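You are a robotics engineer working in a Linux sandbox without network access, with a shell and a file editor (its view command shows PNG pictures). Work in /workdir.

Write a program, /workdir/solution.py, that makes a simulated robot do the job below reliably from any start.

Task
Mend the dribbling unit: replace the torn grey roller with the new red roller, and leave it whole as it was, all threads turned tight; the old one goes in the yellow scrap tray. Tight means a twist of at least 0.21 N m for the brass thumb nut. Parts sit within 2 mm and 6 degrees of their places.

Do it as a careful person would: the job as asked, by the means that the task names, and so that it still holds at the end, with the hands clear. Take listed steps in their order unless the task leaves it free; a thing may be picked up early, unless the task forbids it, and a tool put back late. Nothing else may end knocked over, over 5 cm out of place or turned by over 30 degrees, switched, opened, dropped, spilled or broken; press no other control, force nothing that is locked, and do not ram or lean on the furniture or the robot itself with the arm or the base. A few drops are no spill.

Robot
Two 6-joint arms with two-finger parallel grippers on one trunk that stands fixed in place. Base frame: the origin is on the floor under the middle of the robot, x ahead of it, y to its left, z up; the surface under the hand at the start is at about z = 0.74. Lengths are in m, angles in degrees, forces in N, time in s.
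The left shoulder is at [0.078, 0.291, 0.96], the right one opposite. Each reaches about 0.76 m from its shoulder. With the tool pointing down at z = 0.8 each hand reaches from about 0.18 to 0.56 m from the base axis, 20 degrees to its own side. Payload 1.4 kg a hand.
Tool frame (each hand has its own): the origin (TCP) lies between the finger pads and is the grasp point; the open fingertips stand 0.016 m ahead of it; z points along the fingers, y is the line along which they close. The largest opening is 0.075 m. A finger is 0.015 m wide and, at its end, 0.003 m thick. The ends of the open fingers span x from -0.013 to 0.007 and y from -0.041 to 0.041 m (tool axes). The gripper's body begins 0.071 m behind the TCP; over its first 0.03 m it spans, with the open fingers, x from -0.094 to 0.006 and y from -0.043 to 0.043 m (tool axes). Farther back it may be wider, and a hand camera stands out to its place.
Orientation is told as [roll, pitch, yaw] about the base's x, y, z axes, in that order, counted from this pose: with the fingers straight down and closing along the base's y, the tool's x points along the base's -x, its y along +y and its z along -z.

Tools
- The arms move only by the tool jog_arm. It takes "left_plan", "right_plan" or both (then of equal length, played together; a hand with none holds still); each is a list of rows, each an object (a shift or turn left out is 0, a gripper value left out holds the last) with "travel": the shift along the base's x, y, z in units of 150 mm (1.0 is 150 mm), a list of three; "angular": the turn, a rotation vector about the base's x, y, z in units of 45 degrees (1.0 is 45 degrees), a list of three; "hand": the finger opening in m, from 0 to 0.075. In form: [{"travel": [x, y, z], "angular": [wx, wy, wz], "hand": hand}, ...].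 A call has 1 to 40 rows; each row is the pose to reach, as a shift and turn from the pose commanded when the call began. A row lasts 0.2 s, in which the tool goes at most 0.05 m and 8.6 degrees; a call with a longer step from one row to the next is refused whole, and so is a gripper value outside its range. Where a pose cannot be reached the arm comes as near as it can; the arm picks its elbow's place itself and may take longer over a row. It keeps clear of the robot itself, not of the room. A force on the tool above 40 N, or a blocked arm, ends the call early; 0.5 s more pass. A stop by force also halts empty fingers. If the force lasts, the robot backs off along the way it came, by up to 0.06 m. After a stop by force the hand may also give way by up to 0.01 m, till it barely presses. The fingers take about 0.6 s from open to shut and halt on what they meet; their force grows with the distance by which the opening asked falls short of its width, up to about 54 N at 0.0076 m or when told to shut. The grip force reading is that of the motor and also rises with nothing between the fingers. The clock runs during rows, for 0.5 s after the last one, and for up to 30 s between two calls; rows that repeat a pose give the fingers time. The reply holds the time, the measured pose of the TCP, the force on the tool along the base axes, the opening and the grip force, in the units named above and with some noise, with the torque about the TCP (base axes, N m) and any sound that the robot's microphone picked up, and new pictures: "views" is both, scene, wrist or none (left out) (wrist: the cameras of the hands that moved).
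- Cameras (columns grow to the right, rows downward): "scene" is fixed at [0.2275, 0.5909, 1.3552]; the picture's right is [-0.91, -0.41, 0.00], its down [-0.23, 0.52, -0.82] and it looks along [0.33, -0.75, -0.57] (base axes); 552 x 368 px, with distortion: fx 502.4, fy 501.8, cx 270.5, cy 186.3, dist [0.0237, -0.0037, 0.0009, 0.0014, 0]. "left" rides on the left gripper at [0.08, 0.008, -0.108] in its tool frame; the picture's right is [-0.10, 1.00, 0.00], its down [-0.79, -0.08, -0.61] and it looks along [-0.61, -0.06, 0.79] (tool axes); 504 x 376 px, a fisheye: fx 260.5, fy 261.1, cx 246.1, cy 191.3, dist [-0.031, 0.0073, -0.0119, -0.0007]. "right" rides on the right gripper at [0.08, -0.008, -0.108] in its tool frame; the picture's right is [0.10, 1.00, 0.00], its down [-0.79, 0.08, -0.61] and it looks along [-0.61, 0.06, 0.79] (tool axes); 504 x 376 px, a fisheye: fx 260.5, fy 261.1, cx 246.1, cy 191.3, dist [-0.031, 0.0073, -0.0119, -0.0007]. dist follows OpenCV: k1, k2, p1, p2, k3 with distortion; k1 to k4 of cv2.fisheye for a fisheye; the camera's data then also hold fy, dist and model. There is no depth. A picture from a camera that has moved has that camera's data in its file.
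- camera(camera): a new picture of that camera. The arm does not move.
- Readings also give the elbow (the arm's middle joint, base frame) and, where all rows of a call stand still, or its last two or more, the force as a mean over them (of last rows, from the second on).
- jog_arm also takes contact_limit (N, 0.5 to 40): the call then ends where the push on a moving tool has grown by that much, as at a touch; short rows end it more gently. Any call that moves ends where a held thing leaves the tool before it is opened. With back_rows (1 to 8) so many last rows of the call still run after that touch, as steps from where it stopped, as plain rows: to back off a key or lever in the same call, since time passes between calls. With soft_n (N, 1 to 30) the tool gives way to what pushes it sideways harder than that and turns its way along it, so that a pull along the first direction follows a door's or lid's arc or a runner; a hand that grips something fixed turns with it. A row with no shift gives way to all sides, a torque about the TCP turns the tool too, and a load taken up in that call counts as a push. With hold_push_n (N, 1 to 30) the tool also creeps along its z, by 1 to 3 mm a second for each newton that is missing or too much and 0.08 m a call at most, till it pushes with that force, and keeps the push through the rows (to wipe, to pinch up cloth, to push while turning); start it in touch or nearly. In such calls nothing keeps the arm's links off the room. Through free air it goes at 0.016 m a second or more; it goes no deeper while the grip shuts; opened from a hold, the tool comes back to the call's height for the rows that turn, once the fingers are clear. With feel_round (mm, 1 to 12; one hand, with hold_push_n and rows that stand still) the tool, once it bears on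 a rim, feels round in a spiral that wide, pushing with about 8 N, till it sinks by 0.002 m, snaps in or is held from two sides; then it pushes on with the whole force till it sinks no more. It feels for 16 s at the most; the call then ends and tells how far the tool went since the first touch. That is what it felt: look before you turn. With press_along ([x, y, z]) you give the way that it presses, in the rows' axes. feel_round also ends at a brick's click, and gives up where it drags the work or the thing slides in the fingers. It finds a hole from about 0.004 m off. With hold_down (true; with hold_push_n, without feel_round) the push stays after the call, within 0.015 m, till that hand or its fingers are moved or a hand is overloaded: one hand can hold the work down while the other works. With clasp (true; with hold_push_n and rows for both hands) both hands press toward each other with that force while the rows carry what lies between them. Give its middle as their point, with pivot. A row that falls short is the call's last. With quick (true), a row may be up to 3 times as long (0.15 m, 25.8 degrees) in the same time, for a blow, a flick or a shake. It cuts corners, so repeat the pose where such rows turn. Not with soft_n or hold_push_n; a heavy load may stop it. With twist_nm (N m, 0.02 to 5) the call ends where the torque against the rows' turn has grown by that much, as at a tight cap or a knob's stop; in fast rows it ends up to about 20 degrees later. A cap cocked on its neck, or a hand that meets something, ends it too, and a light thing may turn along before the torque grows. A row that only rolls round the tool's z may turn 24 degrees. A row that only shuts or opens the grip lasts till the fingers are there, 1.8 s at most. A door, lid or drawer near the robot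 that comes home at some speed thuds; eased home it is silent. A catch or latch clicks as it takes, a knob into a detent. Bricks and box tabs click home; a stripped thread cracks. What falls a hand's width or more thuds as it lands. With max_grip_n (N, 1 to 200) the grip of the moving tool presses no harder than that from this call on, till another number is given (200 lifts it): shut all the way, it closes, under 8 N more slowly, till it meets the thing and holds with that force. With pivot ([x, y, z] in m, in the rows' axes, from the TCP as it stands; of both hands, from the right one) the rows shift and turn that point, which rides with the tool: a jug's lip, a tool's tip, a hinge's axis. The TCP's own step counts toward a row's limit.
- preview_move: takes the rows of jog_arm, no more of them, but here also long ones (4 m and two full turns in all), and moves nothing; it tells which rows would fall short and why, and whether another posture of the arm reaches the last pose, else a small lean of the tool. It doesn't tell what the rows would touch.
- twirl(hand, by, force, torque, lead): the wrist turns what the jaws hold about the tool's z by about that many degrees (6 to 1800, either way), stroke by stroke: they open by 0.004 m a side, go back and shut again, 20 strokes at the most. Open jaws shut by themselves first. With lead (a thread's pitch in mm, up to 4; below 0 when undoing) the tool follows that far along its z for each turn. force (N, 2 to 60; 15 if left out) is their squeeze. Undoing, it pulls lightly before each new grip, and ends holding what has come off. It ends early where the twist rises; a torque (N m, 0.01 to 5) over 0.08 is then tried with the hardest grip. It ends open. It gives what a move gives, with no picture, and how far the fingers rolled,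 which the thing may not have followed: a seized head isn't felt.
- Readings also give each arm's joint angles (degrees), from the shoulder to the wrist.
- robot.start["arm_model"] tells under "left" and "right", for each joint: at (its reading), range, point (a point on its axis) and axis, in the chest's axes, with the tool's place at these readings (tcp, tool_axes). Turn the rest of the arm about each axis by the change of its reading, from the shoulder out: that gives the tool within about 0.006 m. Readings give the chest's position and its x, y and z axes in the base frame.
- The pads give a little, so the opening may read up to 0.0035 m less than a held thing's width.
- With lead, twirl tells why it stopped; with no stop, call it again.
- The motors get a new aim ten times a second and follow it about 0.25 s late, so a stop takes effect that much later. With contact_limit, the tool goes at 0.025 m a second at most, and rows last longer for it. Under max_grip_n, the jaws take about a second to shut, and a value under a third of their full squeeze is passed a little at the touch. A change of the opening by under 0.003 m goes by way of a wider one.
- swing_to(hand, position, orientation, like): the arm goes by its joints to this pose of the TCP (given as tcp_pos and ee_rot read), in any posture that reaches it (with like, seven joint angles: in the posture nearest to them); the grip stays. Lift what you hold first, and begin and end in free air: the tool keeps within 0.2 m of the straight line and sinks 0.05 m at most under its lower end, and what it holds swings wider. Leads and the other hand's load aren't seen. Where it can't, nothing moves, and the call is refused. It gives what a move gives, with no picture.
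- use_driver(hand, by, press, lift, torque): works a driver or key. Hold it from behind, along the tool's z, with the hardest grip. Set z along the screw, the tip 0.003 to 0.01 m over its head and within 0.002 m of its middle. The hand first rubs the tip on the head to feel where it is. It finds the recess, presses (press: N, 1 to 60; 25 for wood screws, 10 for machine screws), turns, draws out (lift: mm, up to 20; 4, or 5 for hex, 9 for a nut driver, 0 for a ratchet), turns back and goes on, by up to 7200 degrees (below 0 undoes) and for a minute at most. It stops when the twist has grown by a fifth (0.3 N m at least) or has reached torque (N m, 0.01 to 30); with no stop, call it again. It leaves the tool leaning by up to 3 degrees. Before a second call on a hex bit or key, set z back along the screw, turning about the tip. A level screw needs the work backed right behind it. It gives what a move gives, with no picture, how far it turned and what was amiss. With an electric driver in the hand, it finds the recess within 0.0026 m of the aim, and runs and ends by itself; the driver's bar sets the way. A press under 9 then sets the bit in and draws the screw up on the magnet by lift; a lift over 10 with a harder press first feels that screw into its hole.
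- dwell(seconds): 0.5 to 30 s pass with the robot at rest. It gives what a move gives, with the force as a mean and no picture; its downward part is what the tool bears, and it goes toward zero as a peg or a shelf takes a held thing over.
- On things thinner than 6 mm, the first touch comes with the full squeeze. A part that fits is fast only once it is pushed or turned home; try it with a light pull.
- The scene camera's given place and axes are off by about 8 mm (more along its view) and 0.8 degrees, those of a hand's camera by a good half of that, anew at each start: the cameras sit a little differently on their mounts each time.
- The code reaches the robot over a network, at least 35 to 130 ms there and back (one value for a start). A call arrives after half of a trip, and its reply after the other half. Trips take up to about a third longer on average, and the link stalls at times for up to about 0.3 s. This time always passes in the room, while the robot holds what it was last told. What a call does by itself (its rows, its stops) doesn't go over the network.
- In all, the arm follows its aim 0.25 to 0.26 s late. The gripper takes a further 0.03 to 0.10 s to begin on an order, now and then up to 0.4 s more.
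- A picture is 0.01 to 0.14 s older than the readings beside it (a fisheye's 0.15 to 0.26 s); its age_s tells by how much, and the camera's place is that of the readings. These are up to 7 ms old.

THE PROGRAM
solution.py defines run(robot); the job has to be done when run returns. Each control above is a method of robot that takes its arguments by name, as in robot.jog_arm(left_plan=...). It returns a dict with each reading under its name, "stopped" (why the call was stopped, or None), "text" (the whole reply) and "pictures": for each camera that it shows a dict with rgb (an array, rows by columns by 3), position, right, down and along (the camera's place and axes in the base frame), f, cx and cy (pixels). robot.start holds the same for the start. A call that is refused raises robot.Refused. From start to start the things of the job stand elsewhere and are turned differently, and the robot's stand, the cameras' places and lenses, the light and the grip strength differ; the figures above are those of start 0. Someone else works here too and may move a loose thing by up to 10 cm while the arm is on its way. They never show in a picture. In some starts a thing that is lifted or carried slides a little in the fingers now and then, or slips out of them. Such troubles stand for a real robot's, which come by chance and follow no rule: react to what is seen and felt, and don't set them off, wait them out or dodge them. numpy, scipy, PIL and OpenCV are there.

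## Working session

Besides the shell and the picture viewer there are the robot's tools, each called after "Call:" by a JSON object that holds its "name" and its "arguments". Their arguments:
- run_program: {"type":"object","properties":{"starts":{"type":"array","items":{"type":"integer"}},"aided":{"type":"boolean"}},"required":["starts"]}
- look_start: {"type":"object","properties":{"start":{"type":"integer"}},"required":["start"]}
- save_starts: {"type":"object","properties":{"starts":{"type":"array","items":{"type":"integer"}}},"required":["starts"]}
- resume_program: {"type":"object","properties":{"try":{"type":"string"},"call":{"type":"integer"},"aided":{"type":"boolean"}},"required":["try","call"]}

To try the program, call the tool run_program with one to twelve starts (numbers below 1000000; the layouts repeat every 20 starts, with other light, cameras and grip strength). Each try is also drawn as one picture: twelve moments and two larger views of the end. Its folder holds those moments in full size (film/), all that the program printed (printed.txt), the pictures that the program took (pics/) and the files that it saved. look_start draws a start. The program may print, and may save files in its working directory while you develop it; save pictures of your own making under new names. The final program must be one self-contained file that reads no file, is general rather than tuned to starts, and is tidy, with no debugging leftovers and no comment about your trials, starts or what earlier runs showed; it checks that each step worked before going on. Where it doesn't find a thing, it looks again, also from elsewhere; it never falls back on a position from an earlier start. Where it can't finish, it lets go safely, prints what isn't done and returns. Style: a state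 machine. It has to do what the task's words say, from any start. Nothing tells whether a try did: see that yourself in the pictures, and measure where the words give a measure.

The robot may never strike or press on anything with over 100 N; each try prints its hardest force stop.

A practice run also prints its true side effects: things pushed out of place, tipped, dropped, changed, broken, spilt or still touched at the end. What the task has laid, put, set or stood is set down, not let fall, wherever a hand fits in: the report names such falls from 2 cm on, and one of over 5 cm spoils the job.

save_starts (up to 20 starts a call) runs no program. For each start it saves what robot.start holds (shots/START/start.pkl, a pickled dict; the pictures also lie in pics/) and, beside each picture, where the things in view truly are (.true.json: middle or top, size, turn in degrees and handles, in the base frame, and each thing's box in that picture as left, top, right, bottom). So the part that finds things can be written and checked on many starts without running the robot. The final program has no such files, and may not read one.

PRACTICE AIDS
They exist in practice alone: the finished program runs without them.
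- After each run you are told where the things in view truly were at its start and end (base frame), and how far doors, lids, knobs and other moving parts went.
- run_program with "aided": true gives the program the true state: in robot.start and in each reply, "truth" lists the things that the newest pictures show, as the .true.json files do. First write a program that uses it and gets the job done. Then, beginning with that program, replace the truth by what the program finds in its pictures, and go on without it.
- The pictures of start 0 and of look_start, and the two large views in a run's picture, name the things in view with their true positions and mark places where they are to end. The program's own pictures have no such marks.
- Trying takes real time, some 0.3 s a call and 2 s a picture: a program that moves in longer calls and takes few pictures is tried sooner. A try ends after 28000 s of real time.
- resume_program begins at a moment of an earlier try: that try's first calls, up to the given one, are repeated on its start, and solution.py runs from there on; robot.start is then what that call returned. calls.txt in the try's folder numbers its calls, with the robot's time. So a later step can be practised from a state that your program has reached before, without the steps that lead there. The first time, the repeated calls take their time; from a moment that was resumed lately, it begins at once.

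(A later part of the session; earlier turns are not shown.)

```bash
cd /workdir; cat src/a_geo.py src/b_model.py src/c_parts.py
```

```text
"""Mend the dribbling unit: swap the torn grey roller for the new red one.

The wrist cameras fit edge models of the unit and its parts to every picture, which gives the
hand's true place whatever the joint readings say. A state machine takes the unit apart, swaps
the roller, puts the unit together again and checks each step by sight or by touch.
"""
import itertools
from collections import Counter
from dataclasses import dataclass, replace
from enum import Enum
from functools import cached_property

import cv2
import numpy as np
from scipy import ndimage
from scipy.spatial import ConvexHull
from scipy.spatial.transform import Rotation

MM = 0.001
TABLE_Z = 0.74
X, Y, Z = np.eye(3)
FINGERS_DOWN = np.diag([-1.0, 1.0, -1.0])


# ---------------------------------------------------------------------------------- geometry

def vec(*millimetres):
    return np.array(millimetres, float) * MM


def norm(v):
    return float(np.linalg.norm(v))


def unit_vector(v):
    return v / (np.linalg.norm(v, axis=-1, keepdims=True) + 1e-12)


def wrap(degrees):
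    return (degrees + 180) % 360 - 180


def turn(rotvec):
    return cv2.Rodrigues(np.array(rotvec, float))[0]


def rotvec_of(matrix):
    return cv2.Rodrigues(np.array(matrix))[0][:, 0]


def pose(position=(0, 0, 0), rotation=np.eye(3)):
    result = np.eye(4)
    result[:3, :3], result[:3, 3] = rotation, position
    return result


def inverse(frame):
    return pose(-frame[:3, :3].T @ frame[:3, 3], frame[:3, :3].T)


def apply(frame, points):
    return points @ frame[:3, :3].T + frame[:3, 3]


def upright(position, yaw=0.0):
    return pose(position, turn(Z * np.radians(yaw)))


def yaw_of(frame):
    return float(np.degrees(np.arctan2(-frame[0, 1], frame[1, 1])))


def shifted(frame, shift):
    return pose(frame[:3, 3] + shift, frame[:3, :3])


def nudged(frame, twist, about=None):
    """The frame turned by twist[3:] about a point (its origin by default), then shifted."""
    about = frame[:3, 3] if about is None else about
    rotation = turn(twist[3:])
    return pose(about + twist[:3] + rotation @ (frame[:3, 3] - about), rotation @ frame[:3, :3])


def difference(goal, frame):
    """The twist by which nudged() takes the frame to the goal."""
    return np.r_[goal[:3, 3] - frame[:3, 3], rotvec_of(goal[:3, :3] @ frame[:3, :3].T)]


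def gap(first, second):
    """One length for how far two poses lie apart; a radian counts as 0.1 m."""
    return norm(difference(first, second) * [1, 1, 1, 0.1, 0.1, 0.1])


def spun(axis, degrees):
    return pose(rotation=turn(axis * np.radians(degrees)))


def tilt_of(frame):
    return float(np.degrees(np.arccos(np.clip(frame[2, 2], -1, 1))))


def tool_at(point, yaw, lean, pinch=np.zeros(3)):
    """The tool with the given point of it at a place, leaning forward from fingers down."""
    axes = turn(Z * np.radians(yaw)) @ turn(-Y * np.radians(lean)) @ FINGERS_DOWN
    return pose(point - axes @ pinch, axes)


# ------------------------------------------------------------------------------ shape models

NOTHING, STEEL, DARK, GREY, BLUE, BRASS, RED, WHITE, HOLE, FINGER = range(10)
EDGE_STEP = 1.5 * MM


class Solid:
    """A convex body bounded by planes and, if it is a cylinder, by its round wall."""

    def __init__(self, planes, colour, ridges=(), axis=None, centre=None, radius=None, span=None):
        self.planes, self.colour, self.ridges = np.array(planes, float), colour, ridges
        self.axis, self.centre, self.radius, self.span = axis, centre, radius, span

    def radial(self, vectors):
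        return vectors - (vectors @ self.axis)[..., None] * self.axis

    def distance(self, points):
        """How far the points lie outside the body, at the least."""
        outside = (points @ self.planes[:, :3].T + self.planes[:, 3]).max(axis=1)
        if self.axis is None:
            return outside
        return np.maximum(outside, np.linalg.norm(self.radial(points - self.centre), axis=1) - self.radius)

    def hit(self, eye, rays):
        """How far each ray goes before it enters the body; infinite if it misses."""
        slope = rays @ self.planes[:, :3].T
        reach = -(self.planes[:, :3] @ eye + self.planes[:, 3]) / np.where(slope == 0, 1e-12, slope)
        enter = np.where(slope < 0, reach, -np.inf).max(axis=1)
        leave = np.where(slope >= 0, reach, np.inf).min(axis=1)
        if self.axis is not None:
            start, across = self.radial(eye - self.centre), self.radial(rays)
            a, b = (across ** 2).sum(axis=1) + 1e-12, across @ start
            square = b * b - a * (start @ start - self.radius ** 2)
            root = np.sqrt(np.maximum(square, 0))
            enter = np.where(square > 0, np.maximum(enter, (-b - root) / a), np.inf)
            leave = np.minimum(leave, (-b + root) / a)
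        return np.where((enter < leave) & (enter > 0), enter, np.inf)

    def edges(self):
        """Points on the edges, with the outward normals of the two faces that meet there."""
        if self.axis is not None:
            first = np.roll(self.axis, 1)
            angles = np.linspace(0, 2 * np.pi, max(12, int(6.3 * self.radius / EDGE_STEP)), False)
            out = np.outer(np.cos(angles), first) + np.outer(np.sin(angles), np.cross(self.axis, first))
            for end, sign in zip(self.span, (-1, 1)):
                yield (self.centre + end * self.axis + self.radius * out, out,
                       np.tile(sign * self.axis, (len(out), 1)))
        for start, end, first, second in self.ridges:
            points = points_along(start, end)
            yield points, np.tile(first, (len(points), 1)), np.tile(second, (len(points), 1))

    def outline(self, eye):
        """The two lines along which a cylinder's wall turns out of sight."""
        toward = self.radial(eye - self.centre)
        cosine = min(self.radius / norm(toward), 1.0)
        toward = unit_vector(toward)
        for sign in (-1, 1):
            out = cosine * toward + sign * np.sqrt(1 - cosine ** 2) * np.cross(self.axis, toward)
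            yield points_along(*(self.centre + self.radius * out + end * self.axis for end in self.span))


def points_along(start, end):
    count = max(1, int(norm(end - start) / EDGE_STEP - 0.37))
    return start + np.outer((np.arange(count) + 1) / (count + 1), end - start)


def hull(colour, corners):
    corners = np.array(corners, float) * MM
    skin, faces = ConvexHull(corners), {}
    for triangle, plane in zip(skin.simplices, skin.equations):
        for pair in itertools.combinations(sorted(triangle), 2):
            faces.setdefault(pair, []).append(plane[:3])
    ridges = [(corners[i], corners[j], first, second)
              for (i, j), (first, second) in sorted(faces.items()) if first @ second < 0.9]
    return Solid(np.unique(skin.equations.round(9), axis=0), colour, ridges)


def box(colour, xs, ys, zs):
    return hull(colour, list(itertools.product(xs, ys, zs)))


def cylinder(colour, axis, centre, radius, span):
    span = np.sort(span) * MM
    planes = [np.r_[-axis, span[0]], np.r_[axis, -span[1]]]
    return Solid(planes, colour, (), axis, vec(*centre), radius * MM, span)


class Shape:
    """A rigid thing made of solids; the blinds only hide what lies behind them."""

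    def __init__(self, solids, blinds=()):
        self.solids, self.bodies = list(solids), list(solids) + list(blinds)
        points, tangents = [np.zeros((0, 3))], [np.zeros((0, 3))]
        for solid in self.solids:
            for spots, first, second in solid.edges():
                corner, left, right = (self.colour_at(spots + 0.3 * MM * way)
                                       for way in (first + second, first - second, second - first))
                flush = (corner == NOTHING) & ((left == solid.colour) | (right == solid.colour))
                buried = (left != NOTHING) & (right != NOTHING)
                crease = (corner == solid.colour) & ~buried
                keep = ~(flush | buried | crease)
                points.append(spots[keep])
                tangents.append(unit_vector(np.cross(first, second))[keep])
        self.points, self.tangents = np.vstack(points), np.vstack(tangents)
        self.middle = (self.points.min(axis=0) + self.points.max(axis=0)) / 2

    def colour_at(self, points):
        colours = np.full(len(points), NOTHING)
        for solid in self.solids:
            colours[solid.distance(points) <= 0] = solid.colour
        return colours

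    def distance(self, points):
        return np.min([solid.distance(points) for solid in self.bodies], axis=0)

    def edge_points(self, eye):
        points, tangents = [self.points], [self.tangents]
        for solid in self.solids:
            if solid.axis is not None:
                for line in solid.outline(eye):
                    points.append(line)
                    tangents.append(np.tile(solid.axis, (len(line), 1)))
        return np.vstack(points), np.vstack(tangents)


def cast(scene, rays):
    """Distance and colour of what each ray from the camera meets first."""
    depth, colours = np.full(len(rays), np.inf), np.full(len(rays), NOTHING)
    for shape, frame in scene:
        eye, local = inverse(frame)[:3, 3], rays @ frame[:3, :3]
        for solid in shape.bodies:
            reach = solid.hit(eye, local)
            nearer = reach < depth
            depth[nearer], colours[nearer] = reach[nearer], solid.colour
    return depth, colours


def placed(pieces, frame):
    return [(shape, frame @ seat) for shape, seat in pieces]


def distance_to(scene, points):
    return np.min([shape.distance(apply(inverse(frame), points)) for shape, frame in scene], axis=0)


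# ------------------------------------------------------------------------------------- parts

# The unit's frame lies on the table under the middle of its plate: y runs along the roller away
# from the gear, x from the roller toward the studs. Sizes in the shapes are in millimetres.
SIDES = (-1, 1)
ROLLER_SEAT, BRIDGE_SEAT = pose(vec(-14, 0, 38)), pose(vec(17, 0, 46))
NUT_SEATS = {side: pose(vec(17, 52 * side, 56)) for side in SIDES}


def cheek(side):
    across = (47 * side, 59 * side)
    return [box(STEEL, (-30, -22.6), across, (7, 45.7)), box(STEEL, (-5.4, 30), across, (7, 45.7)),
            box(STEEL, (-26, 0), across, (7, 29.5)), box(STEEL, (-26, 0), (56 * side, 59 * side), (20, 45.7)),
            cylinder(WHITE, Z, (17, 52 * side, 0), 2.9, (44, 70.8))]


def roller(colour):
    return Shape([cylinder(colour, Y, (0, 0, 0), 12.7, (-34.3, 34.3)), cylinder(WHITE, Y, (0, 0, 0), 13, (-44, -37.7)),
                  cylinder(WHITE, Y, (0, 0, 0), 1.8, (-50, 50))]
                 + [cylinder(STEEL, Y, (0, 0, 0), 7.7, (48.8 * side, 54.2 * side)) for side in SIDES])


def tray_walls(side):
    corners = [(flare, wall, end, z) for flare, z in ((0, 0), (4, 35)) for wall in (0, 3) for end in SIDES]
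    return [hull(BRASS, [(side * (56 + flare - wall), end * (81 + flare), z) for flare, wall, end, z in corners]),
            hull(BRASS, [(end * (56 + flare), side * (81 + flare - wall), z) for flare, wall, end, z in corners])]


RIG = Shape(
    [box(DARK, (-48, 48), (-85, 85), (0, 7)), box(BRASS, (-1, 12), (-35, -22), (6, 32.5))] + cheek(-1) + cheek(1)
    + [cylinder(WHITE, Z, (41 * end, 78 * side, 0), 1.9, (6, 7.8)) for end in SIDES for side in SIDES],
    [cylinder(STEEL, Y, (5, 0, 24), 8, (-46, 6)), box(DARK, (-20, -8), (39, 47), (7, 28))])
BRIDGE = Shape(
    [box(BLUE, (-12, 12), (-60, 60), (0, 9.7)), box(BLUE, (-7.5, 7.5), (-25.5, 25.5), (9, 21.4))]
    + [box(BLUE, (-43.8, -11), (46.2 * side, 60 * side), (0, 9.7)) for side in SIDES]
    + [cylinder(HOLE, Z, (0, 52 * side, 0), 3.3, (5, 10.05)) for side in SIDES])
NUT = Shape([cylinder(BRASS, Z, (0, 0, 0), 13.75, (5.5, 14.2)), cylinder(BRASS, Z, (0, 0, 0), 6.5, (0, 6)),
             cylinder(HOLE, Z, (0, 0, 0), 2.9, (10, 14.55))])
OLD_ROLLER, NEW_ROLLER = roller(GREY), roller(RED)
TRAY = Shape([box(BRASS, (-56, 56), (-81, 81), (0, 4))] + [wall for side in SIDES for wall in tray_walls(side)])
WHOLE_UNIT = ([(RIG, np.eye(4)), (BRIDGE, BRIDGE_SEAT), (OLD_ROLLER, ROLLER_SEAT)]
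              + [(NUT, seat) for seat in NUT_SEATS.values()])

FINGER_TIP = [(6.3, 0, 16), (6.3, 2.9, 16), (-3.7, 0, 16), (-3.7, 2.9, 16)]
FINGER_NECK = [(6, 0, 3.4), (6, 5.4, 3.4), (-15, 0, 3.4), (-15, 2.9, 3.4)]
FINGER_BULGE = [(7, 0, -58), (7, 22, -58), (-55, 0, -58), (-40, 22, -58)]
FINGER_ROOT = [(7, 0, -70), (7, 38, -58), (-62, 0, -70), (-40, 35, -60)]


def fingers(opening):
    def pair(corners):
        return [hull(FINGER, [(x, side * (y + opening / MM / 2), z) for x, y, z in corners]) for side in SIDES]
    return Shape(pair(FINGER_TIP + FINGER_NECK),
                 pair(FINGER_NECK + FINGER_ROOT) + [box(FINGER, (-90, 12), (-70, 70), (-100, -58))])


def hand_spheres(opening):
    """Centres and radii of balls that stand for the hand, and which of them are the fingertips."""
    tip, neck, bulge = np.array(FINGER_TIP), np.array(FINGER_NECK), np.array(FINGER_BULGE)
    finger = np.vstack([tip, (tip + neck) / 2] + [neck + share * (bulge - neck) for share in (0, 0.15, 0.3, 0.5, 0.75, 1)])
    finger[:, 1] += opening / MM / 2
    body = list(itertools.product((-94, -60, -25, 6), (-43, -15, 15, 43), (-71, -101)))
    centres = np.vstack([finger, finger * [1, -1, 1], body, [(-90, -30, -180), (-90, 30, -180), (89, 0, -120)]])
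    return centres * MM, np.r_[np.zeros(len(centres) - 1), 24] * MM, centres[:, 2] > -20


def nut_grasp(yaw, lean=30, shallow=0):
    return tool_at(vec(0, 0, 9.5), yaw, lean, vec(0.5, 0, 11 + shallow))


def bridge_grasp(yaw, lean):
    return tool_at(vec(0, 0, 18.5), yaw, lean, vec(0.5, 0, 11))


def roller_grasp(yaw, lean, along, shallow=0):
    return tool_at(vec(0, along, 0), yaw, lean, vec(0.5, 0, 8.5 + shallow))


def attitudes(pitches, rolls):
    return [spun(Z, yaw) @ spun(X, pitch) @ spun(Y, roll) for yaw in range(0, 360, 20) for pitch in pitches for roll in rolls]


@dataclass(frozen=True, eq=False)
class Kind:
    """What a kind of thing looks like and how it is handled."""
    shape: Shape
    colour: int
    length: float            # of its coloured patch, seen from above
    top: float               # height of that patch when it lies on the table
    rest: float = 0.0        # height of its frame when it lies on the table
    width: float = 0.0       # between the pads
    opening: float = 0.0     # of the fingers as they come at it
    hovers: tuple = ()       # heights over its seat at which the hand stops to look
    grasps: tuple = ()       # poses of the tool on it, each with its drawback
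    rescues: tuple = ()      # more of them, for when it has fallen
    turns: tuple = ()        # turns that leave it the same
    axis: tuple = None       # about which it is round
    tumbles: tuple = ()      # attitudes in which to look for it when it has fallen
    yaws: tuple = ()         # at which it is laid aside
    stands: tuple = ()       # groups of rolls at which it can be set down, the best first


ALL_STANDS = [(0,), (-9, 9), (-90, 90, -81, 81, -99, 99), (180, -171, 171)]
NUT_KIND = Kind(
    NUT, BRASS, 30 * MM, 11 * MM, width=27.5 * MM, opening=42 * MM, hovers=vec(29, 20, 13),
    grasps=[(nut_grasp(0, lean), cost) for lean, cost in ((30, 0), (15, 4))],
    rescues=[(nut_grasp(0, lean, shallow), shallow) for lean in range(0, 360, 9) for shallow in (0, 4)],
    turns=[spun(Z, degrees) for degrees in range(0, 360, 30)], axis=Z,
    tumbles=attitudes([0], range(0, 181, 30)), yaws=[0], stands=ALL_STANDS)
BRIDGE_KIND = Kind(
    BRIDGE, BLUE, 120 * MM, 10 * MM, width=51 * MM, opening=70 * MM, hovers=vec(45, 36, 29),
    grasps=[(bridge_grasp(yaw, lean), cost) for yaw in (0, 180) for lean, cost in ((30, 0), (18, 3), (0, 6))],
    rescues=[(bridge_grasp(yaw, lean), 0) for yaw in (0, 180) for lean in range(-108, 109, 9)],
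    turns=[np.eye(4)], tumbles=attitudes([0, -25, 25], [0, -30, 30, -60, 60, -90, 90, 180]),
    yaws=(0, -30, 30, -60, 60), stands=ALL_STANDS[:3])
OLD_KIND = Kind(
    OLD_ROLLER, GREY, 72 * MM, 15 * MM, 13 * MM, width=25.4 * MM, opening=42 * MM, hovers=vec(45, 30, 20),
    grasps=[(roller_grasp(yaw, *style), cost) for yaw in (-90, 90) for cost, *style in
            ((0, 25, 16), (1, 33, 16), (2, 14, 16), (4, 2, 16), (6, -15, 16), (3, 25, -16), (5, 35, -22),
             (5, 20, 18, 3), (6, 20, -18, 3))],
    rescues=[(roller_grasp(yaw, lean, along, shallow), shallow) for yaw in (-90, 90) for lean in range(-30, 46, 15)
             for along in (-26, 0, 26) for shallow in (0, 4)],
    turns=[spun(Y, degrees) for degrees in (0, -17, 17)], axis=Y,
    tumbles=attitudes([0, -20, 20, -40, 40], [0]), yaws=range(0, 360, 30), stands=ALL_STANDS[:1])
NEW_KIND = replace(OLD_KIND, shape=NEW_ROLLER, colour=RED)
TRAY_KIND = Kind(TRAY, BRASS, 180 * MM, 20 * MM)
UNIT_KIND = replace(BRIDGE_KIND, top=56 * MM)


class Part:
    """A loose thing: where it is or was last known to be, and whether that is its seat in the unit."""

    def __init__(self, name, kind, seat=None):
        self.name, self.kind, self.seat = name, kind, seat
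        self.frame, self.lost, self.seated, self.tight = None, True, False, False

    def lose(self):
        self.lost, self.seated, self.tight = True, False, False

    def lies_at(self, frame):
        """Takes a pose found by sight; a round part is spun so that it is gripped from the sides."""
        if self.kind.axis is not None and tilt_of(frame) > 1:
            axis, up = self.kind.axis, frame[2, :3]
            first = np.roll(axis, 1)
            frame = frame @ pose(rotation=turn(axis * np.arctan2(up @ np.cross(axis, first), up @ first)))
        self.frame, self.lost = frame, False

    @property
    def on_table(self):
        heights = apply(self.frame, self.kind.shape.points)[:, 2] - TABLE_Z
        return heights.min() < 5 * MM and heights.max() < 35 * MM
```

```bash
cd /workdir; cat src/d_vis.py src/e_arm.py
```

```text
# ------------------------------------------------------------------------------------ vision

def ramp(values, low, high):
    return np.clip((values - low) / (high - low), 0, 1).astype(np.float32)


def sample(image, pixels):
    pixels = pixels.astype(np.float32)
    return cv2.remap(image, pixels[..., 0], pixels[..., 1], cv2.INTER_LINEAR,
                     borderMode=cv2.BORDER_REPLICATE)


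class View:
    """One picture with its lens, its colour maps and the camera's pose."""

    def __init__(self, picture):
        self.focal = np.array([picture["f"], picture["fy"]])
        self.centre = np.array([picture["cx"], picture["cy"]])
        self.dist, self.fisheye = picture["dist"], picture["model"] == "fisheye"
        axes = np.array([picture["right"], picture["down"], picture["along"]]).T
        self.camera = pose(picture["position"], Rotation.from_matrix(axes).as_matrix())
        rgb = picture["rgb"].astype(np.float32)
        top, low = rgb.max(axis=2), rgb.min(axis=2)
        grey = np.median(rgb[(top - low < 0.2 * top) & (low > 0.8 * np.percentile(low, 70))], axis=0)
        self.rgb = rgb = rgb * (150 / grey)
        red, green, blue = cv2.split(rgb)
        total = red + green + blue + 15
        self.light = 0.3 * red + 0.55 * green + 0.15 * blue
        self.tint = {BLUE: ramp((blue - red) / total, 0.06, 0.18),
                     BRASS: ramp((green - blue) / total, 0.07, 0.17) * ramp(red - green, -8, 0),
                     RED: ramp((red - green) / total, 0.14, 0.26) * ramp((green - blue) / total, 0.15, 0.1)}
        self.plain = 1 - np.maximum.reduce(list(self.tint.values()))
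        layers = cv2.GaussianBlur(cv2.merge([self.light, 0.4 * (red - green), 0.4 * (blue - green)]), (0, 0), 0.5)
        self.slopes = [cv2.Sobel(layers, cv2.CV_32F, dx, 1 - dx, scale=0.125) for dx in (1, 0)]
        self.level = cv2.blur(self.light, (7, 7)) + 25
        dark = ndimage.label(top < 14)[0]
        rim = np.isin(dark, dark[[0, 0, -1, -1], [0, -1, 0, -1]]) & (dark > 0)
        self.valid = cv2.erode((~rim).astype(np.float32), np.ones((7, 7)), borderValue=0)

    def stretch(self, x):
        k, square = self.dist, x * x
        if self.fisheye:
            return 1 + square * (k[0] + square * (k[1] + square * (k[2] + square * k[3])))
        return 1 + square * (k[0] + square * (k[1] + square * k[4]))

    def pixels(self, points):
        """Where points in the camera's own axes fall in the picture."""
        radius = np.hypot(points[..., 0], points[..., 1]) + 1e-12
        x = np.minimum(np.arctan2(radius, points[..., 2]), 1.3)
        x = x if self.fisheye else np.tan(x)
        return self.centre + self.focal * points[..., :2] * (x * self.stretch(x) / radius)[..., None]

    def rays(self, pixels):
        flat = (np.asarray(pixels, float) - self.centre) / self.focal
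        radius = x = np.linalg.norm(flat, axis=-1) + 1e-12
        for _ in range(8):
            x = radius / self.stretch(np.minimum(x, 1.3))
        angle = x if self.fisheye else np.arctan(x)
        return np.concatenate([flat * (np.sin(angle) / radius)[..., None], np.cos(angle)[..., None]], -1)

    def project(self, points):
        return self.pixels(apply(inverse(self.camera), points))

    def on_level(self, pixels, height):
        """Where the rays through these pixels meet a level plane."""
        rays, eye = self.rays(pixels) @ self.camera[:3, :3].T, self.camera[:3, 3]
        return eye + rays * ((height - eye[2]) / np.minimum(rays[..., 2], -1e-3))[..., None]

    def local(self, scene):
        back = inverse(self.camera)
        return [(shape, back @ frame) for shape, frame in scene]

    def visible(self, points, scene):
        """Which of these points lie in the picture, hidden by nothing in the scene."""
        points = apply(inverse(self.camera), points)
        depth = cast(self.local(scene), unit_vector(points))[0]
        inside = sample(self.valid, self.pixels(points)[None])[0] > 0.99
        return inside & (depth > np.linalg.norm(points, axis=1) - 1.2 * MM)

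    def bare_table(self, shaded=False):
        """Which pixels show the plain top of the table; where it is shaded, faint things pass for table too."""
        shade = cv2.GaussianBlur(np.log(self.light + 15), (0, 0), 1.2)
        slope = np.hypot(*(cv2.Sobel(shade, cv2.CV_32F, dx, 1 - dx, scale=0.125) for dx in (1, 0)))
        chroma = np.ptp(cv2.blur(self.rgb, (3, 3)), axis=2) / (self.light + 15)
        steepest, darkest = (0.055, 25) if shaded else (0.018, 60)
        even = (slope < steepest) & (chroma < 0.25) & (self.plain > 0.7) & (self.light > darkest) & (self.valid > 0.5)
        labels, count = ndimage.label(ndimage.binary_erosion(even, np.ones((3, 3))))
        index = np.arange(1, count + 1)
        areas, levels = ndimage.sum(even, labels, index), np.array(ndimage.median(self.light, labels, index))
        table = index[(areas > 2500) & (levels > 70) & (levels < 1.2 * levels[np.argmax(areas)])] if count else []
        return ndimage.binary_dilation(np.isin(labels, table), iterations=2)

    @cached_property
    def dull(self):
        return (self.plain > 0.5) & (self.light < 100) & ~self.bare_table(shaded=True)

    def coloured(self, colour):
        """Which pixels have a colour."""
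        return (self.dull if colour == GREY else self.tint[colour] > 0.5) & (self.valid > 0.5)

    def likeness(self, colours, others, pixels):
        """How well the picture shows each colour, given the colour across the edge."""
        tints = {colour: sample(image, pixels) for colour, image in self.tint.items()}
        result = sample(self.plain, pixels)
        result[(colours == NOTHING) | (colours == HOLE) | (others == HOLE)] = 1
        for colour, values in tints.items():
            own, beside = colours == colour, (colours == NOTHING) & (others == colour)
            own &= others != HOLE
            result[own], result[beside] = values[own], 1 - values[beside]
        return result


class Edges:
    """The visible edge points of some shapes, and the picture's edges found across each."""

    def __init__(self, view, moving, others, reach):
        scene = moving + others
        points, tangents = [], []
        for shape, frame in moving:
            spots, along = shape.edge_points((inverse(frame) @ view.camera)[:3, 3])
            points.append(apply(frame, spots))
            tangents.append(along @ frame[:3, :3].T)
        points, tangents = np.vstack(points), np.vstack(tangents)
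        pixels = view.project(points)
        along = view.project(points + 0.1 * MM * tangents) - pixels
        normals = unit_vector(along[:, ::-1] * [1, -1])
        sides = [cast(view.local(scene), view.rays(pixels + sign * normals))[1] for sign in (-1.5, 1.5)]
        keep = view.visible(points, scene) & ((sides[0] != NOTHING) | (sides[1] != NOTHING))
        fingers = (sides[0] == FINGER).astype(int) + (sides[1] == FINGER)
        keep &= fingers == (moving[0][0].solids[0].colour == FINGER)
        self.view, self.index = view, np.flatnonzero(keep)
        self.points, self.pixels, self.normals = points[keep], pixels[keep], normals[keep]
        self.sides = [side[keep] for side in sides]
        self.weights = (np.clip(np.linalg.norm(along[keep], axis=1) / 0.15, 0, 1)
                        * np.where(self.sides[0] == self.sides[1], 0.4, 1.0))
        self.steps = np.arange(-reach - 0.5, reach + 0.75, 0.5)
        if keep.any():
            self.measure()

    def measure(self):
        view, normals = self.view, self.normals[:, None, :]
        pixels = self.pixels[:, None, :] + self.steps[None, :, None] * normals
        dx, dy = (sample(slope, pixels) for slope in view.slopes)
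        across = dx * normals[..., :1] + dy * normals[..., 1:]
        slope = np.linalg.norm(across, axis=2)
        aslant = np.linalg.norm(dy * normals[..., :1] - dx * normals[..., 1:], axis=2)
        strength = np.maximum(slope - aslant, 0) / sample(view.level, pixels)
        score = strength ** 2 / (strength ** 2 + 0.035 ** 2) * sample(view.valid, pixels)
        for sign, (own, other) in zip((-1, 1), (self.sides, self.sides[::-1])):
            score *= 0.1 + 0.9 * view.likeness(own, other, pixels + 2 * sign * normals)
            darker = np.isin(own, (DARK, FINGER)) & np.isin(other, (NOTHING, WHITE)) | (own == HOLE) & (other != HOLE)
            score[darker] *= across[darker, :, 0] * sign < 0
        before, here, after = slope[:, :-2], slope[:, 1:-1], slope[:, 2:]
        self.scores = score[:, 1:-1] * ((here > before) & (here >= after))
        self.scores *= here / (ndimage.maximum_filter1d(here, 13, axis=1) + 1e-6)
        self.steps = self.steps[1:-1]
        self.places = self.steps + 0.25 * (before - after) / np.minimum(before - 2 * here + after, -1e-6)

    def rates(self, basis, about):
        """Pixels across each edge for one unit of each motion in the basis."""
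        moved = [self.points + 0.01 * (twist[:3] + np.cross(twist[3:], self.points - about)) for twist in basis]
        return ((self.view.project(np.array(moved)) - self.pixels) * self.normals).sum(axis=2).T / 0.01

    def nearest(self, expected, width):
        """The best edge near each expected place, and how much it counts."""
        worth = self.scores * np.exp(-0.5 * (np.clip(self.places - expected[:, None], -99, 99) / width) ** 2)
        rows, best = np.arange(len(worth)), worth.argmax(axis=1)
        return np.clip(self.places[rows, best], -99, 99), worth[rows, best]

    def search(self, rates, start, random):
        """The motion, of many tried, that lays most of the model's edges on the picture's."""
        spread, best = np.ones(len(start)), np.zeros(len(start))
        rows = np.arange(len(rates))[::1 + len(rates) // 400]
        gaps = self.steps[:, None] - self.steps[None, :]
        for width in (3.0, 2.2, 1.6, 1.2, 1.0):
            table = (self.scores[rows, :, None] * np.exp(-0.5 * (gaps / width) ** 2)).max(axis=1)
            table[:, [0, -1]] = 0
            trials = best + np.r_[[0 * best], random.normal(size=(1500, len(best)))] * spread
            columns = np.clip(np.rint(2 * (trials @ rates[rows].T - self.steps[0])), 0, len(gaps) - 1)
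            worth = table[np.arange(len(rows)), columns.astype(int)] @ self.weights[rows]
            worth = worth / self.weights[rows].sum() - 0.002 * ((trials + start) ** 2).sum(axis=1)
            elite = trials[np.argsort(-worth)[:30]]
            best, spread = elite[0], 1.2 * elite.std(axis=0) + 0.03
        return best


class Fit:
    """Moves shapes, within the motions of a basis of one-sigma twists, onto their edges in a view."""

    def __init__(self, view, moving, others, basis, about, reaches=(14, 7, 3, 3)):
        self.motion, self.match, self.count = np.eye(4), 0.0, 0.0
        self.amounts, self.spread = np.zeros(len(basis)), np.eye(len(basis))
        random = np.random.default_rng(0)
        for reach in reaches:
            edges = Edges(view, [(shape, self.motion @ frame) for shape, frame in moving], others, reach)
            if len(edges.points) < 12:
                self.match = 0.0
                return
            rates = edges.rates(basis, about + self.amounts @ basis[:, :3])
            step = edges.search(rates, self.amounts, random) if reach > 4 else 0 * self.amounts
            for width in (1.8, 1.4, 1.0, 0.8, 0.8):
                places, worth = edges.nearest(rates @ step, width)
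                weighted = rates.T * worth * edges.weights
                self.spread = np.linalg.inv(weighted @ rates + np.eye(len(step)))
                step = self.spread @ (weighted @ places - self.amounts)
            self.amounts = self.amounts + step
            self.motion = nudged(np.eye(4), self.amounts @ basis, about)
            self.count = float(worth @ edges.weights)
            self.match = self.count / edges.weights.sum()


def freedom(shifts, turns, frame=np.eye(4)):
    """A basis of shifts (mm) along and turns (degrees) about a frame's axes."""
    basis = np.zeros((6, 6))
    basis[:3, :3] = (frame[:3, :3] * vec(*shifts)).T
    basis[3:, 3:] = (frame[:3, :3] * np.radians(turns)).T
    return basis[np.r_[shifts, turns] != 0]

# -------------------------------------------------------------------------------------- arms

ROW_SHIFT, ROW_TURN = 0.15, np.radians(45)
JOINTS = [0, 1, 3, 4, 5, 6]
FRICTION = np.radians([0.05, 0.25, 0.2, 0.5, 0.45, 0.45])
LAG_ROWS = np.array([0, 0, 0, 0.44, 0.44, 0.44])
LARGEST_LAG = np.r_[vec(4, 4, 4), np.radians([2, 2, 2])]
JOINT_STEP = np.radians([7, 6, 8, 6, 9, 13])


class Trouble(Exception):
    """A step did not work; the text says what."""


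class Stopped(Trouble):
    """The robot ended a move early."""


class Linkage:
    """One arm's joints, from the model that the robot gives, with offsets to their readings."""

    def __init__(self, model, chest, offsets=0.0):
        self.zero = np.radians(model["at"])[JOINTS] - offsets
        self.limits = np.radians(model["range"])[JOINTS].T
        self.points = apply(chest, np.array(model["point"])[JOINTS])
        self.axes = unit_vector(np.array(model["axis"])[JOINTS] @ chest[:3, :3].T)
        self.tool = chest @ pose(model["tcp"], Rotation.from_matrix(np.array(model["tool_axes"]).T).as_matrix())

    def forward(self, angles):
        """The tool's pose, and its twist for each joint's turn."""
        rotation, shift, points, axes = np.eye(3), np.zeros(3), [], []
        for point, axis, angle in zip(self.points, self.axes, angles - self.zero):
            points.append(rotation @ point + shift)
            axes.append(rotation @ axis)
            rotation = rotation @ turn(axis * angle)
            shift = points[-1] - rotation @ point
        tool, axes = pose(shift, rotation) @ self.tool, np.array(axes)
        return tool, np.vstack([np.cross(axes, tool[:3, 3] - points).T, axes.T])

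    def solve(self, goal, angles=None):
        """Joint angles for a pose, or None where it is out of reach."""
        if angles is None:
            angles = np.radians([0, 45, 75, 45, 90, 0])
        scale = np.array([1, 1, 1, 0.2, 0.2, 0.2])
        for _ in range(20):
            tool, rates = self.forward(angles)
            error, rates = scale * difference(goal, tool), scale[:, None] * rates
            if norm(error) < 0.02 * MM:
                return angles
            step = np.linalg.solve(rates.T @ rates + 1e-5 * np.eye(6), rates.T @ error)
            angles = np.clip(angles + step * min(1, 0.5 / np.abs(step).max()), *self.limits)
            angles[2] = max(angles[2], np.radians(16))
        return None

    def ease(self, angles):
        """Degrees by which the joints stay clear of their ends and of a stretched elbow."""
        if angles is None:
            return -90.0
        return float(np.degrees(min(np.min(angles - self.limits[0]), np.min(self.limits[1] - angles),
                                    angles[2] - np.radians(30))))


def drift_rates(frame):
    """The twists of a frame when all the room shifts along x, y, z or turns about z."""
    return np.c_[np.eye(6)[:, :3], np.r_[np.cross(Z, frame[:3, 3] - 0.5 * X), Z]]


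class Hand:
    """One arm with its gripper and camera. Poses are true ones unless named read or aim."""

    def __init__(self, robot, name):
        self.robot, self.name, self.side = robot, name, 1 if name == "left" else -1
        start = robot.start
        self.model = start["arm_model"][name], pose(start["chest position"], np.array(start["chest axes"]).T)
        self.nominal = self.linkage = Linkage(*self.model)
        self.sightings, self.residuals, self.drift = [], [], np.zeros(4)
        self.note(start)
        self.aim, self.target, self.lead = self.read, self.angles, np.zeros(6)
        self.mount = inverse(self.read) @ View(start["pictures"][name]).camera

    def note(self, reply):
        def get(key):
            return np.array(reply[f"{self.name}_{key}"])
        axes = Rotation.from_euler("xyz", get("ee_rot"), degrees=True).as_matrix() @ FINGERS_DOWN
        self.reply, self.read = reply, pose(get("tcp_pos"), axes)
        rounded = np.radians(get("joint angles"))[JOINTS]
        exact = self.nominal.solve(self.read, rounded)
        self.angles = rounded if exact is None else exact
        self.force, self.torque, self.opening = get("ft_force"), get("torque"), float(get("opening"))

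    def learn(self, true_pose):
        """Takes in a pose found by sight: joint offsets explain what they can, the rest is kept."""
        self.sightings = [(angles, seen) for angles, seen in self.sightings if gap(seen, true_pose) > 0.025]
        self.sightings.append((self.angles, true_pose))
        weights = np.array([1, 1, 1, 0.2, 0.2, 0.2]) / (1.5 * MM)
        rates, errors = [np.diag(1 / np.r_[[0.03] * 6, 0.015, 0.015, 0.003, 0.04])], [np.zeros(10)]
        for angles, seen in self.sightings:
            tool, joint_rates = self.nominal.forward(angles)
            rates.append(np.c_[joint_rates, drift_rates(tool)] * weights[:, None])
            errors.append(difference(seen, tool) * weights)
        solution = np.linalg.lstsq(np.vstack(rates), np.hstack(errors), rcond=None)[0]
        self.linkage, self.drift = Linkage(*self.model, solution[:6]), solution[6:]
        tools = [self.linkage.forward(angles)[0] for angles, _ in self.sightings]
        self.residuals = [difference(seen, tool) - drift_rates(tool) @ self.drift
                          for (_, seen), tool in zip(self.sightings, tools)]
        self.sighted = np.array(tools)

    def gaps_to_sightings(self, frame):
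        apart = self.sighted - frame
        return np.sqrt((apart[:, :3, 3] ** 2).sum(axis=1) + 0.005 * (apart[:, :3, :3] ** 2).sum(axis=(1, 2)))

    def error_at(self, frame):
        """How the true pose differs from the linkage's, as seen in the poses most like this."""
        if not self.sightings:
            return np.zeros(6)
        weights = (self.gaps_to_sightings(frame) + 0.015) ** -4
        return drift_rates(frame) @ self.drift + weights @ np.array(self.residuals) / weights.sum()

    def pose_at(self, angles):
        tool = self.linkage.forward(angles)[0]
        return nudged(tool, self.error_at(tool))

    @property
    def pose(self):
        return self.pose_at(self.angles)

    @property
    def goal(self):
        return self.pose_at(self.target)

    def joints(self, goal, near=None):
        rough = nudged(goal, -self.error_at(goal))
        return self.linkage.solve(nudged(goal, -self.error_at(rough)), near)

    def ease(self, goal):
        return self.linkage.ease(self.joints(goal))

    def chain(self, path, start=None):
        """Joint angles along closely spaced poses."""
        chain = [self.target if start is None else start]
        for goal in path:
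            chain.append(self.joints(goal, chain[-1]))
            if chain[-1] is None:
                raise Trouble(f"the {self.name} hand cannot reach {goal[:3, 3].round(3)}")
        return chain

    def line(self, goal, start=None):
        """Joint angles on the straight way to a goal, the tool turning as the joints would."""
        start = self.target if start is None else start
        end = self.joints(goal)
        if end is None:
            raise Trouble(f"the {self.name} hand cannot reach {goal[:3, 3].round(3)}")
        origin, count = self.pose_at(start)[:3, 3], int(np.abs(end - start).max() / 0.08) + 1
        chain = [start]
        for share in np.arange(1, count) / count:
            swung = start + share * (end - start)
            straight = self.joints(pose(origin + share * (goal[:3, 3] - origin), self.pose_at(swung)[:3, :3]), swung)
            chain.append(swung if straight is None else straight)
        return chain + [end]

    def rows(self, chain, step=0.03, pace=1.0):
        """A chain of joint angles cut into rows, with neither the tool nor a joint too fast."""
        places = np.array([self.linkage.forward(angles)[0][:3, 3] for angles in chain])
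        costs = np.maximum((np.abs(np.diff(chain, axis=0)) / JOINT_STEP).max(axis=1) / pace,
                           np.linalg.norm(np.diff(places, axis=0), axis=1) / step)
        done = np.r_[0, np.cumsum(costs + 1e-6)]
        marks = np.linspace(0, done[-1], int(np.ceil(done[-1])) + 1)[1:]
        return list(np.array([np.interp(marks, done, column) for column in np.transpose(chain)]).T)

    def play(self, rows, opening=None, **options):
        """Sends rows of joint angles, each led by the joints' friction and lag."""
        while len(rows) > 39:
            self.play(rows[:39], opening, **options)
            rows = rows[39:]
        rows = [self.target] + list(rows)
        if norm(rows[-1] - rows[-2]) > 1e-6:
            rows.append(rows[-1])
        aim, lead, plan = self.aim, self.lead, []
        for before, angles in zip(rows, rows[1:]):
            lead = np.clip(lead + 1.5 * (angles - before), -FRICTION, FRICTION)
            last, aim = aim, self.nominal.forward(angles + lead + LAG_ROWS * (angles - before))[0]
            twist, step = difference(aim, self.aim), difference(aim, last)
            plan.append({"travel": (twist[:3] / ROW_SHIFT).tolist(), "angular": (twist[3:] / ROW_TURN).tolist()})
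            if opening is not None:
                plan[-1]["hand"] = float(opening)
            if norm(step[:3]) > 0.048 or norm(step[3:]) > np.radians(8.4):
                options["quick"] = True
        self.note(self.robot.jog_arm(**{f"{self.name}_plan": plan}, **options))
        self.aim, self.target, self.lead = aim, rows[-1], lead
        stop = self.reply["stopped"]
        short = next((key for key in self.reply if key.startswith(f"{self.name} hand")), None)
        if stop or short:
            missed = gap(self.read, aim) > 10 * MM
            self.rest()
            if stop or missed:
                raise Stopped(stop or short)

    def rest(self):
        """Commands the pose that the hand is in, after a call that has moved the command itself."""
        self.aim, self.target, self.lead = self.read, self.angles, np.zeros(6)
        position, orientation, like = (self.reply[f"{self.name}_{key}"] for key in ("tcp_pos", "ee_rot", "joint angles"))
        try:
            self.note(self.robot.swing_to(hand=self.name, position=position, orientation=orientation, like=like))
        except self.robot.Refused:
            pass

    def move(self, goal, step=0.03, opening=None):
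        self.play(self.rows(self.line(goal), step), opening)

    def creep(self, goal):
        """A slow move that aims off by as much as the hand trails its aim now."""
        self.move(nudged(goal, np.clip(difference(self.goal, self.pose), -LARGEST_LAG, LARGEST_LAG)), 0.006)

    def rise(self, height):
        self.move(shifted(self.goal, Z * height), 0.008)

    def grip(self, opening):
        self.play([self.target] * 2, opening)

    def press(self, rows, **options):
        """Lets the hand sink till it bears lightly, about 2 mm a row."""
        self.note(self.robot.jog_arm(**{f"{self.name}_plan": [{"travel": [0, 0, 0]}] * rows},
                                     hold_push_n=3, press_along=[0, 0, -1], **options))

    def look(self):
        self.note(self.robot.dwell(seconds=0.5))
        view = View(self.robot.camera(camera=self.name)["pictures"][self.name])
        view.camera = self.pose @ self.mount
        return view

    def own(self):
        return [(fingers(self.opening), self.pose)]

    def calibrate(self, view):
        """Finds where the camera truly sits, from the fingertips in its picture."""
        tool = self.pose
        fit = Fit(view, self.own(), [], freedom((4, 4, 4), (0.1, 0.1, 0.1), tool), view.camera[:3, 3], (24, 12, 6, 3, 3))
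        if fit.match > 0.6:
            self.mount = inverse(fit.motion @ tool) @ view.camera
        return fit.match > 0.6
```

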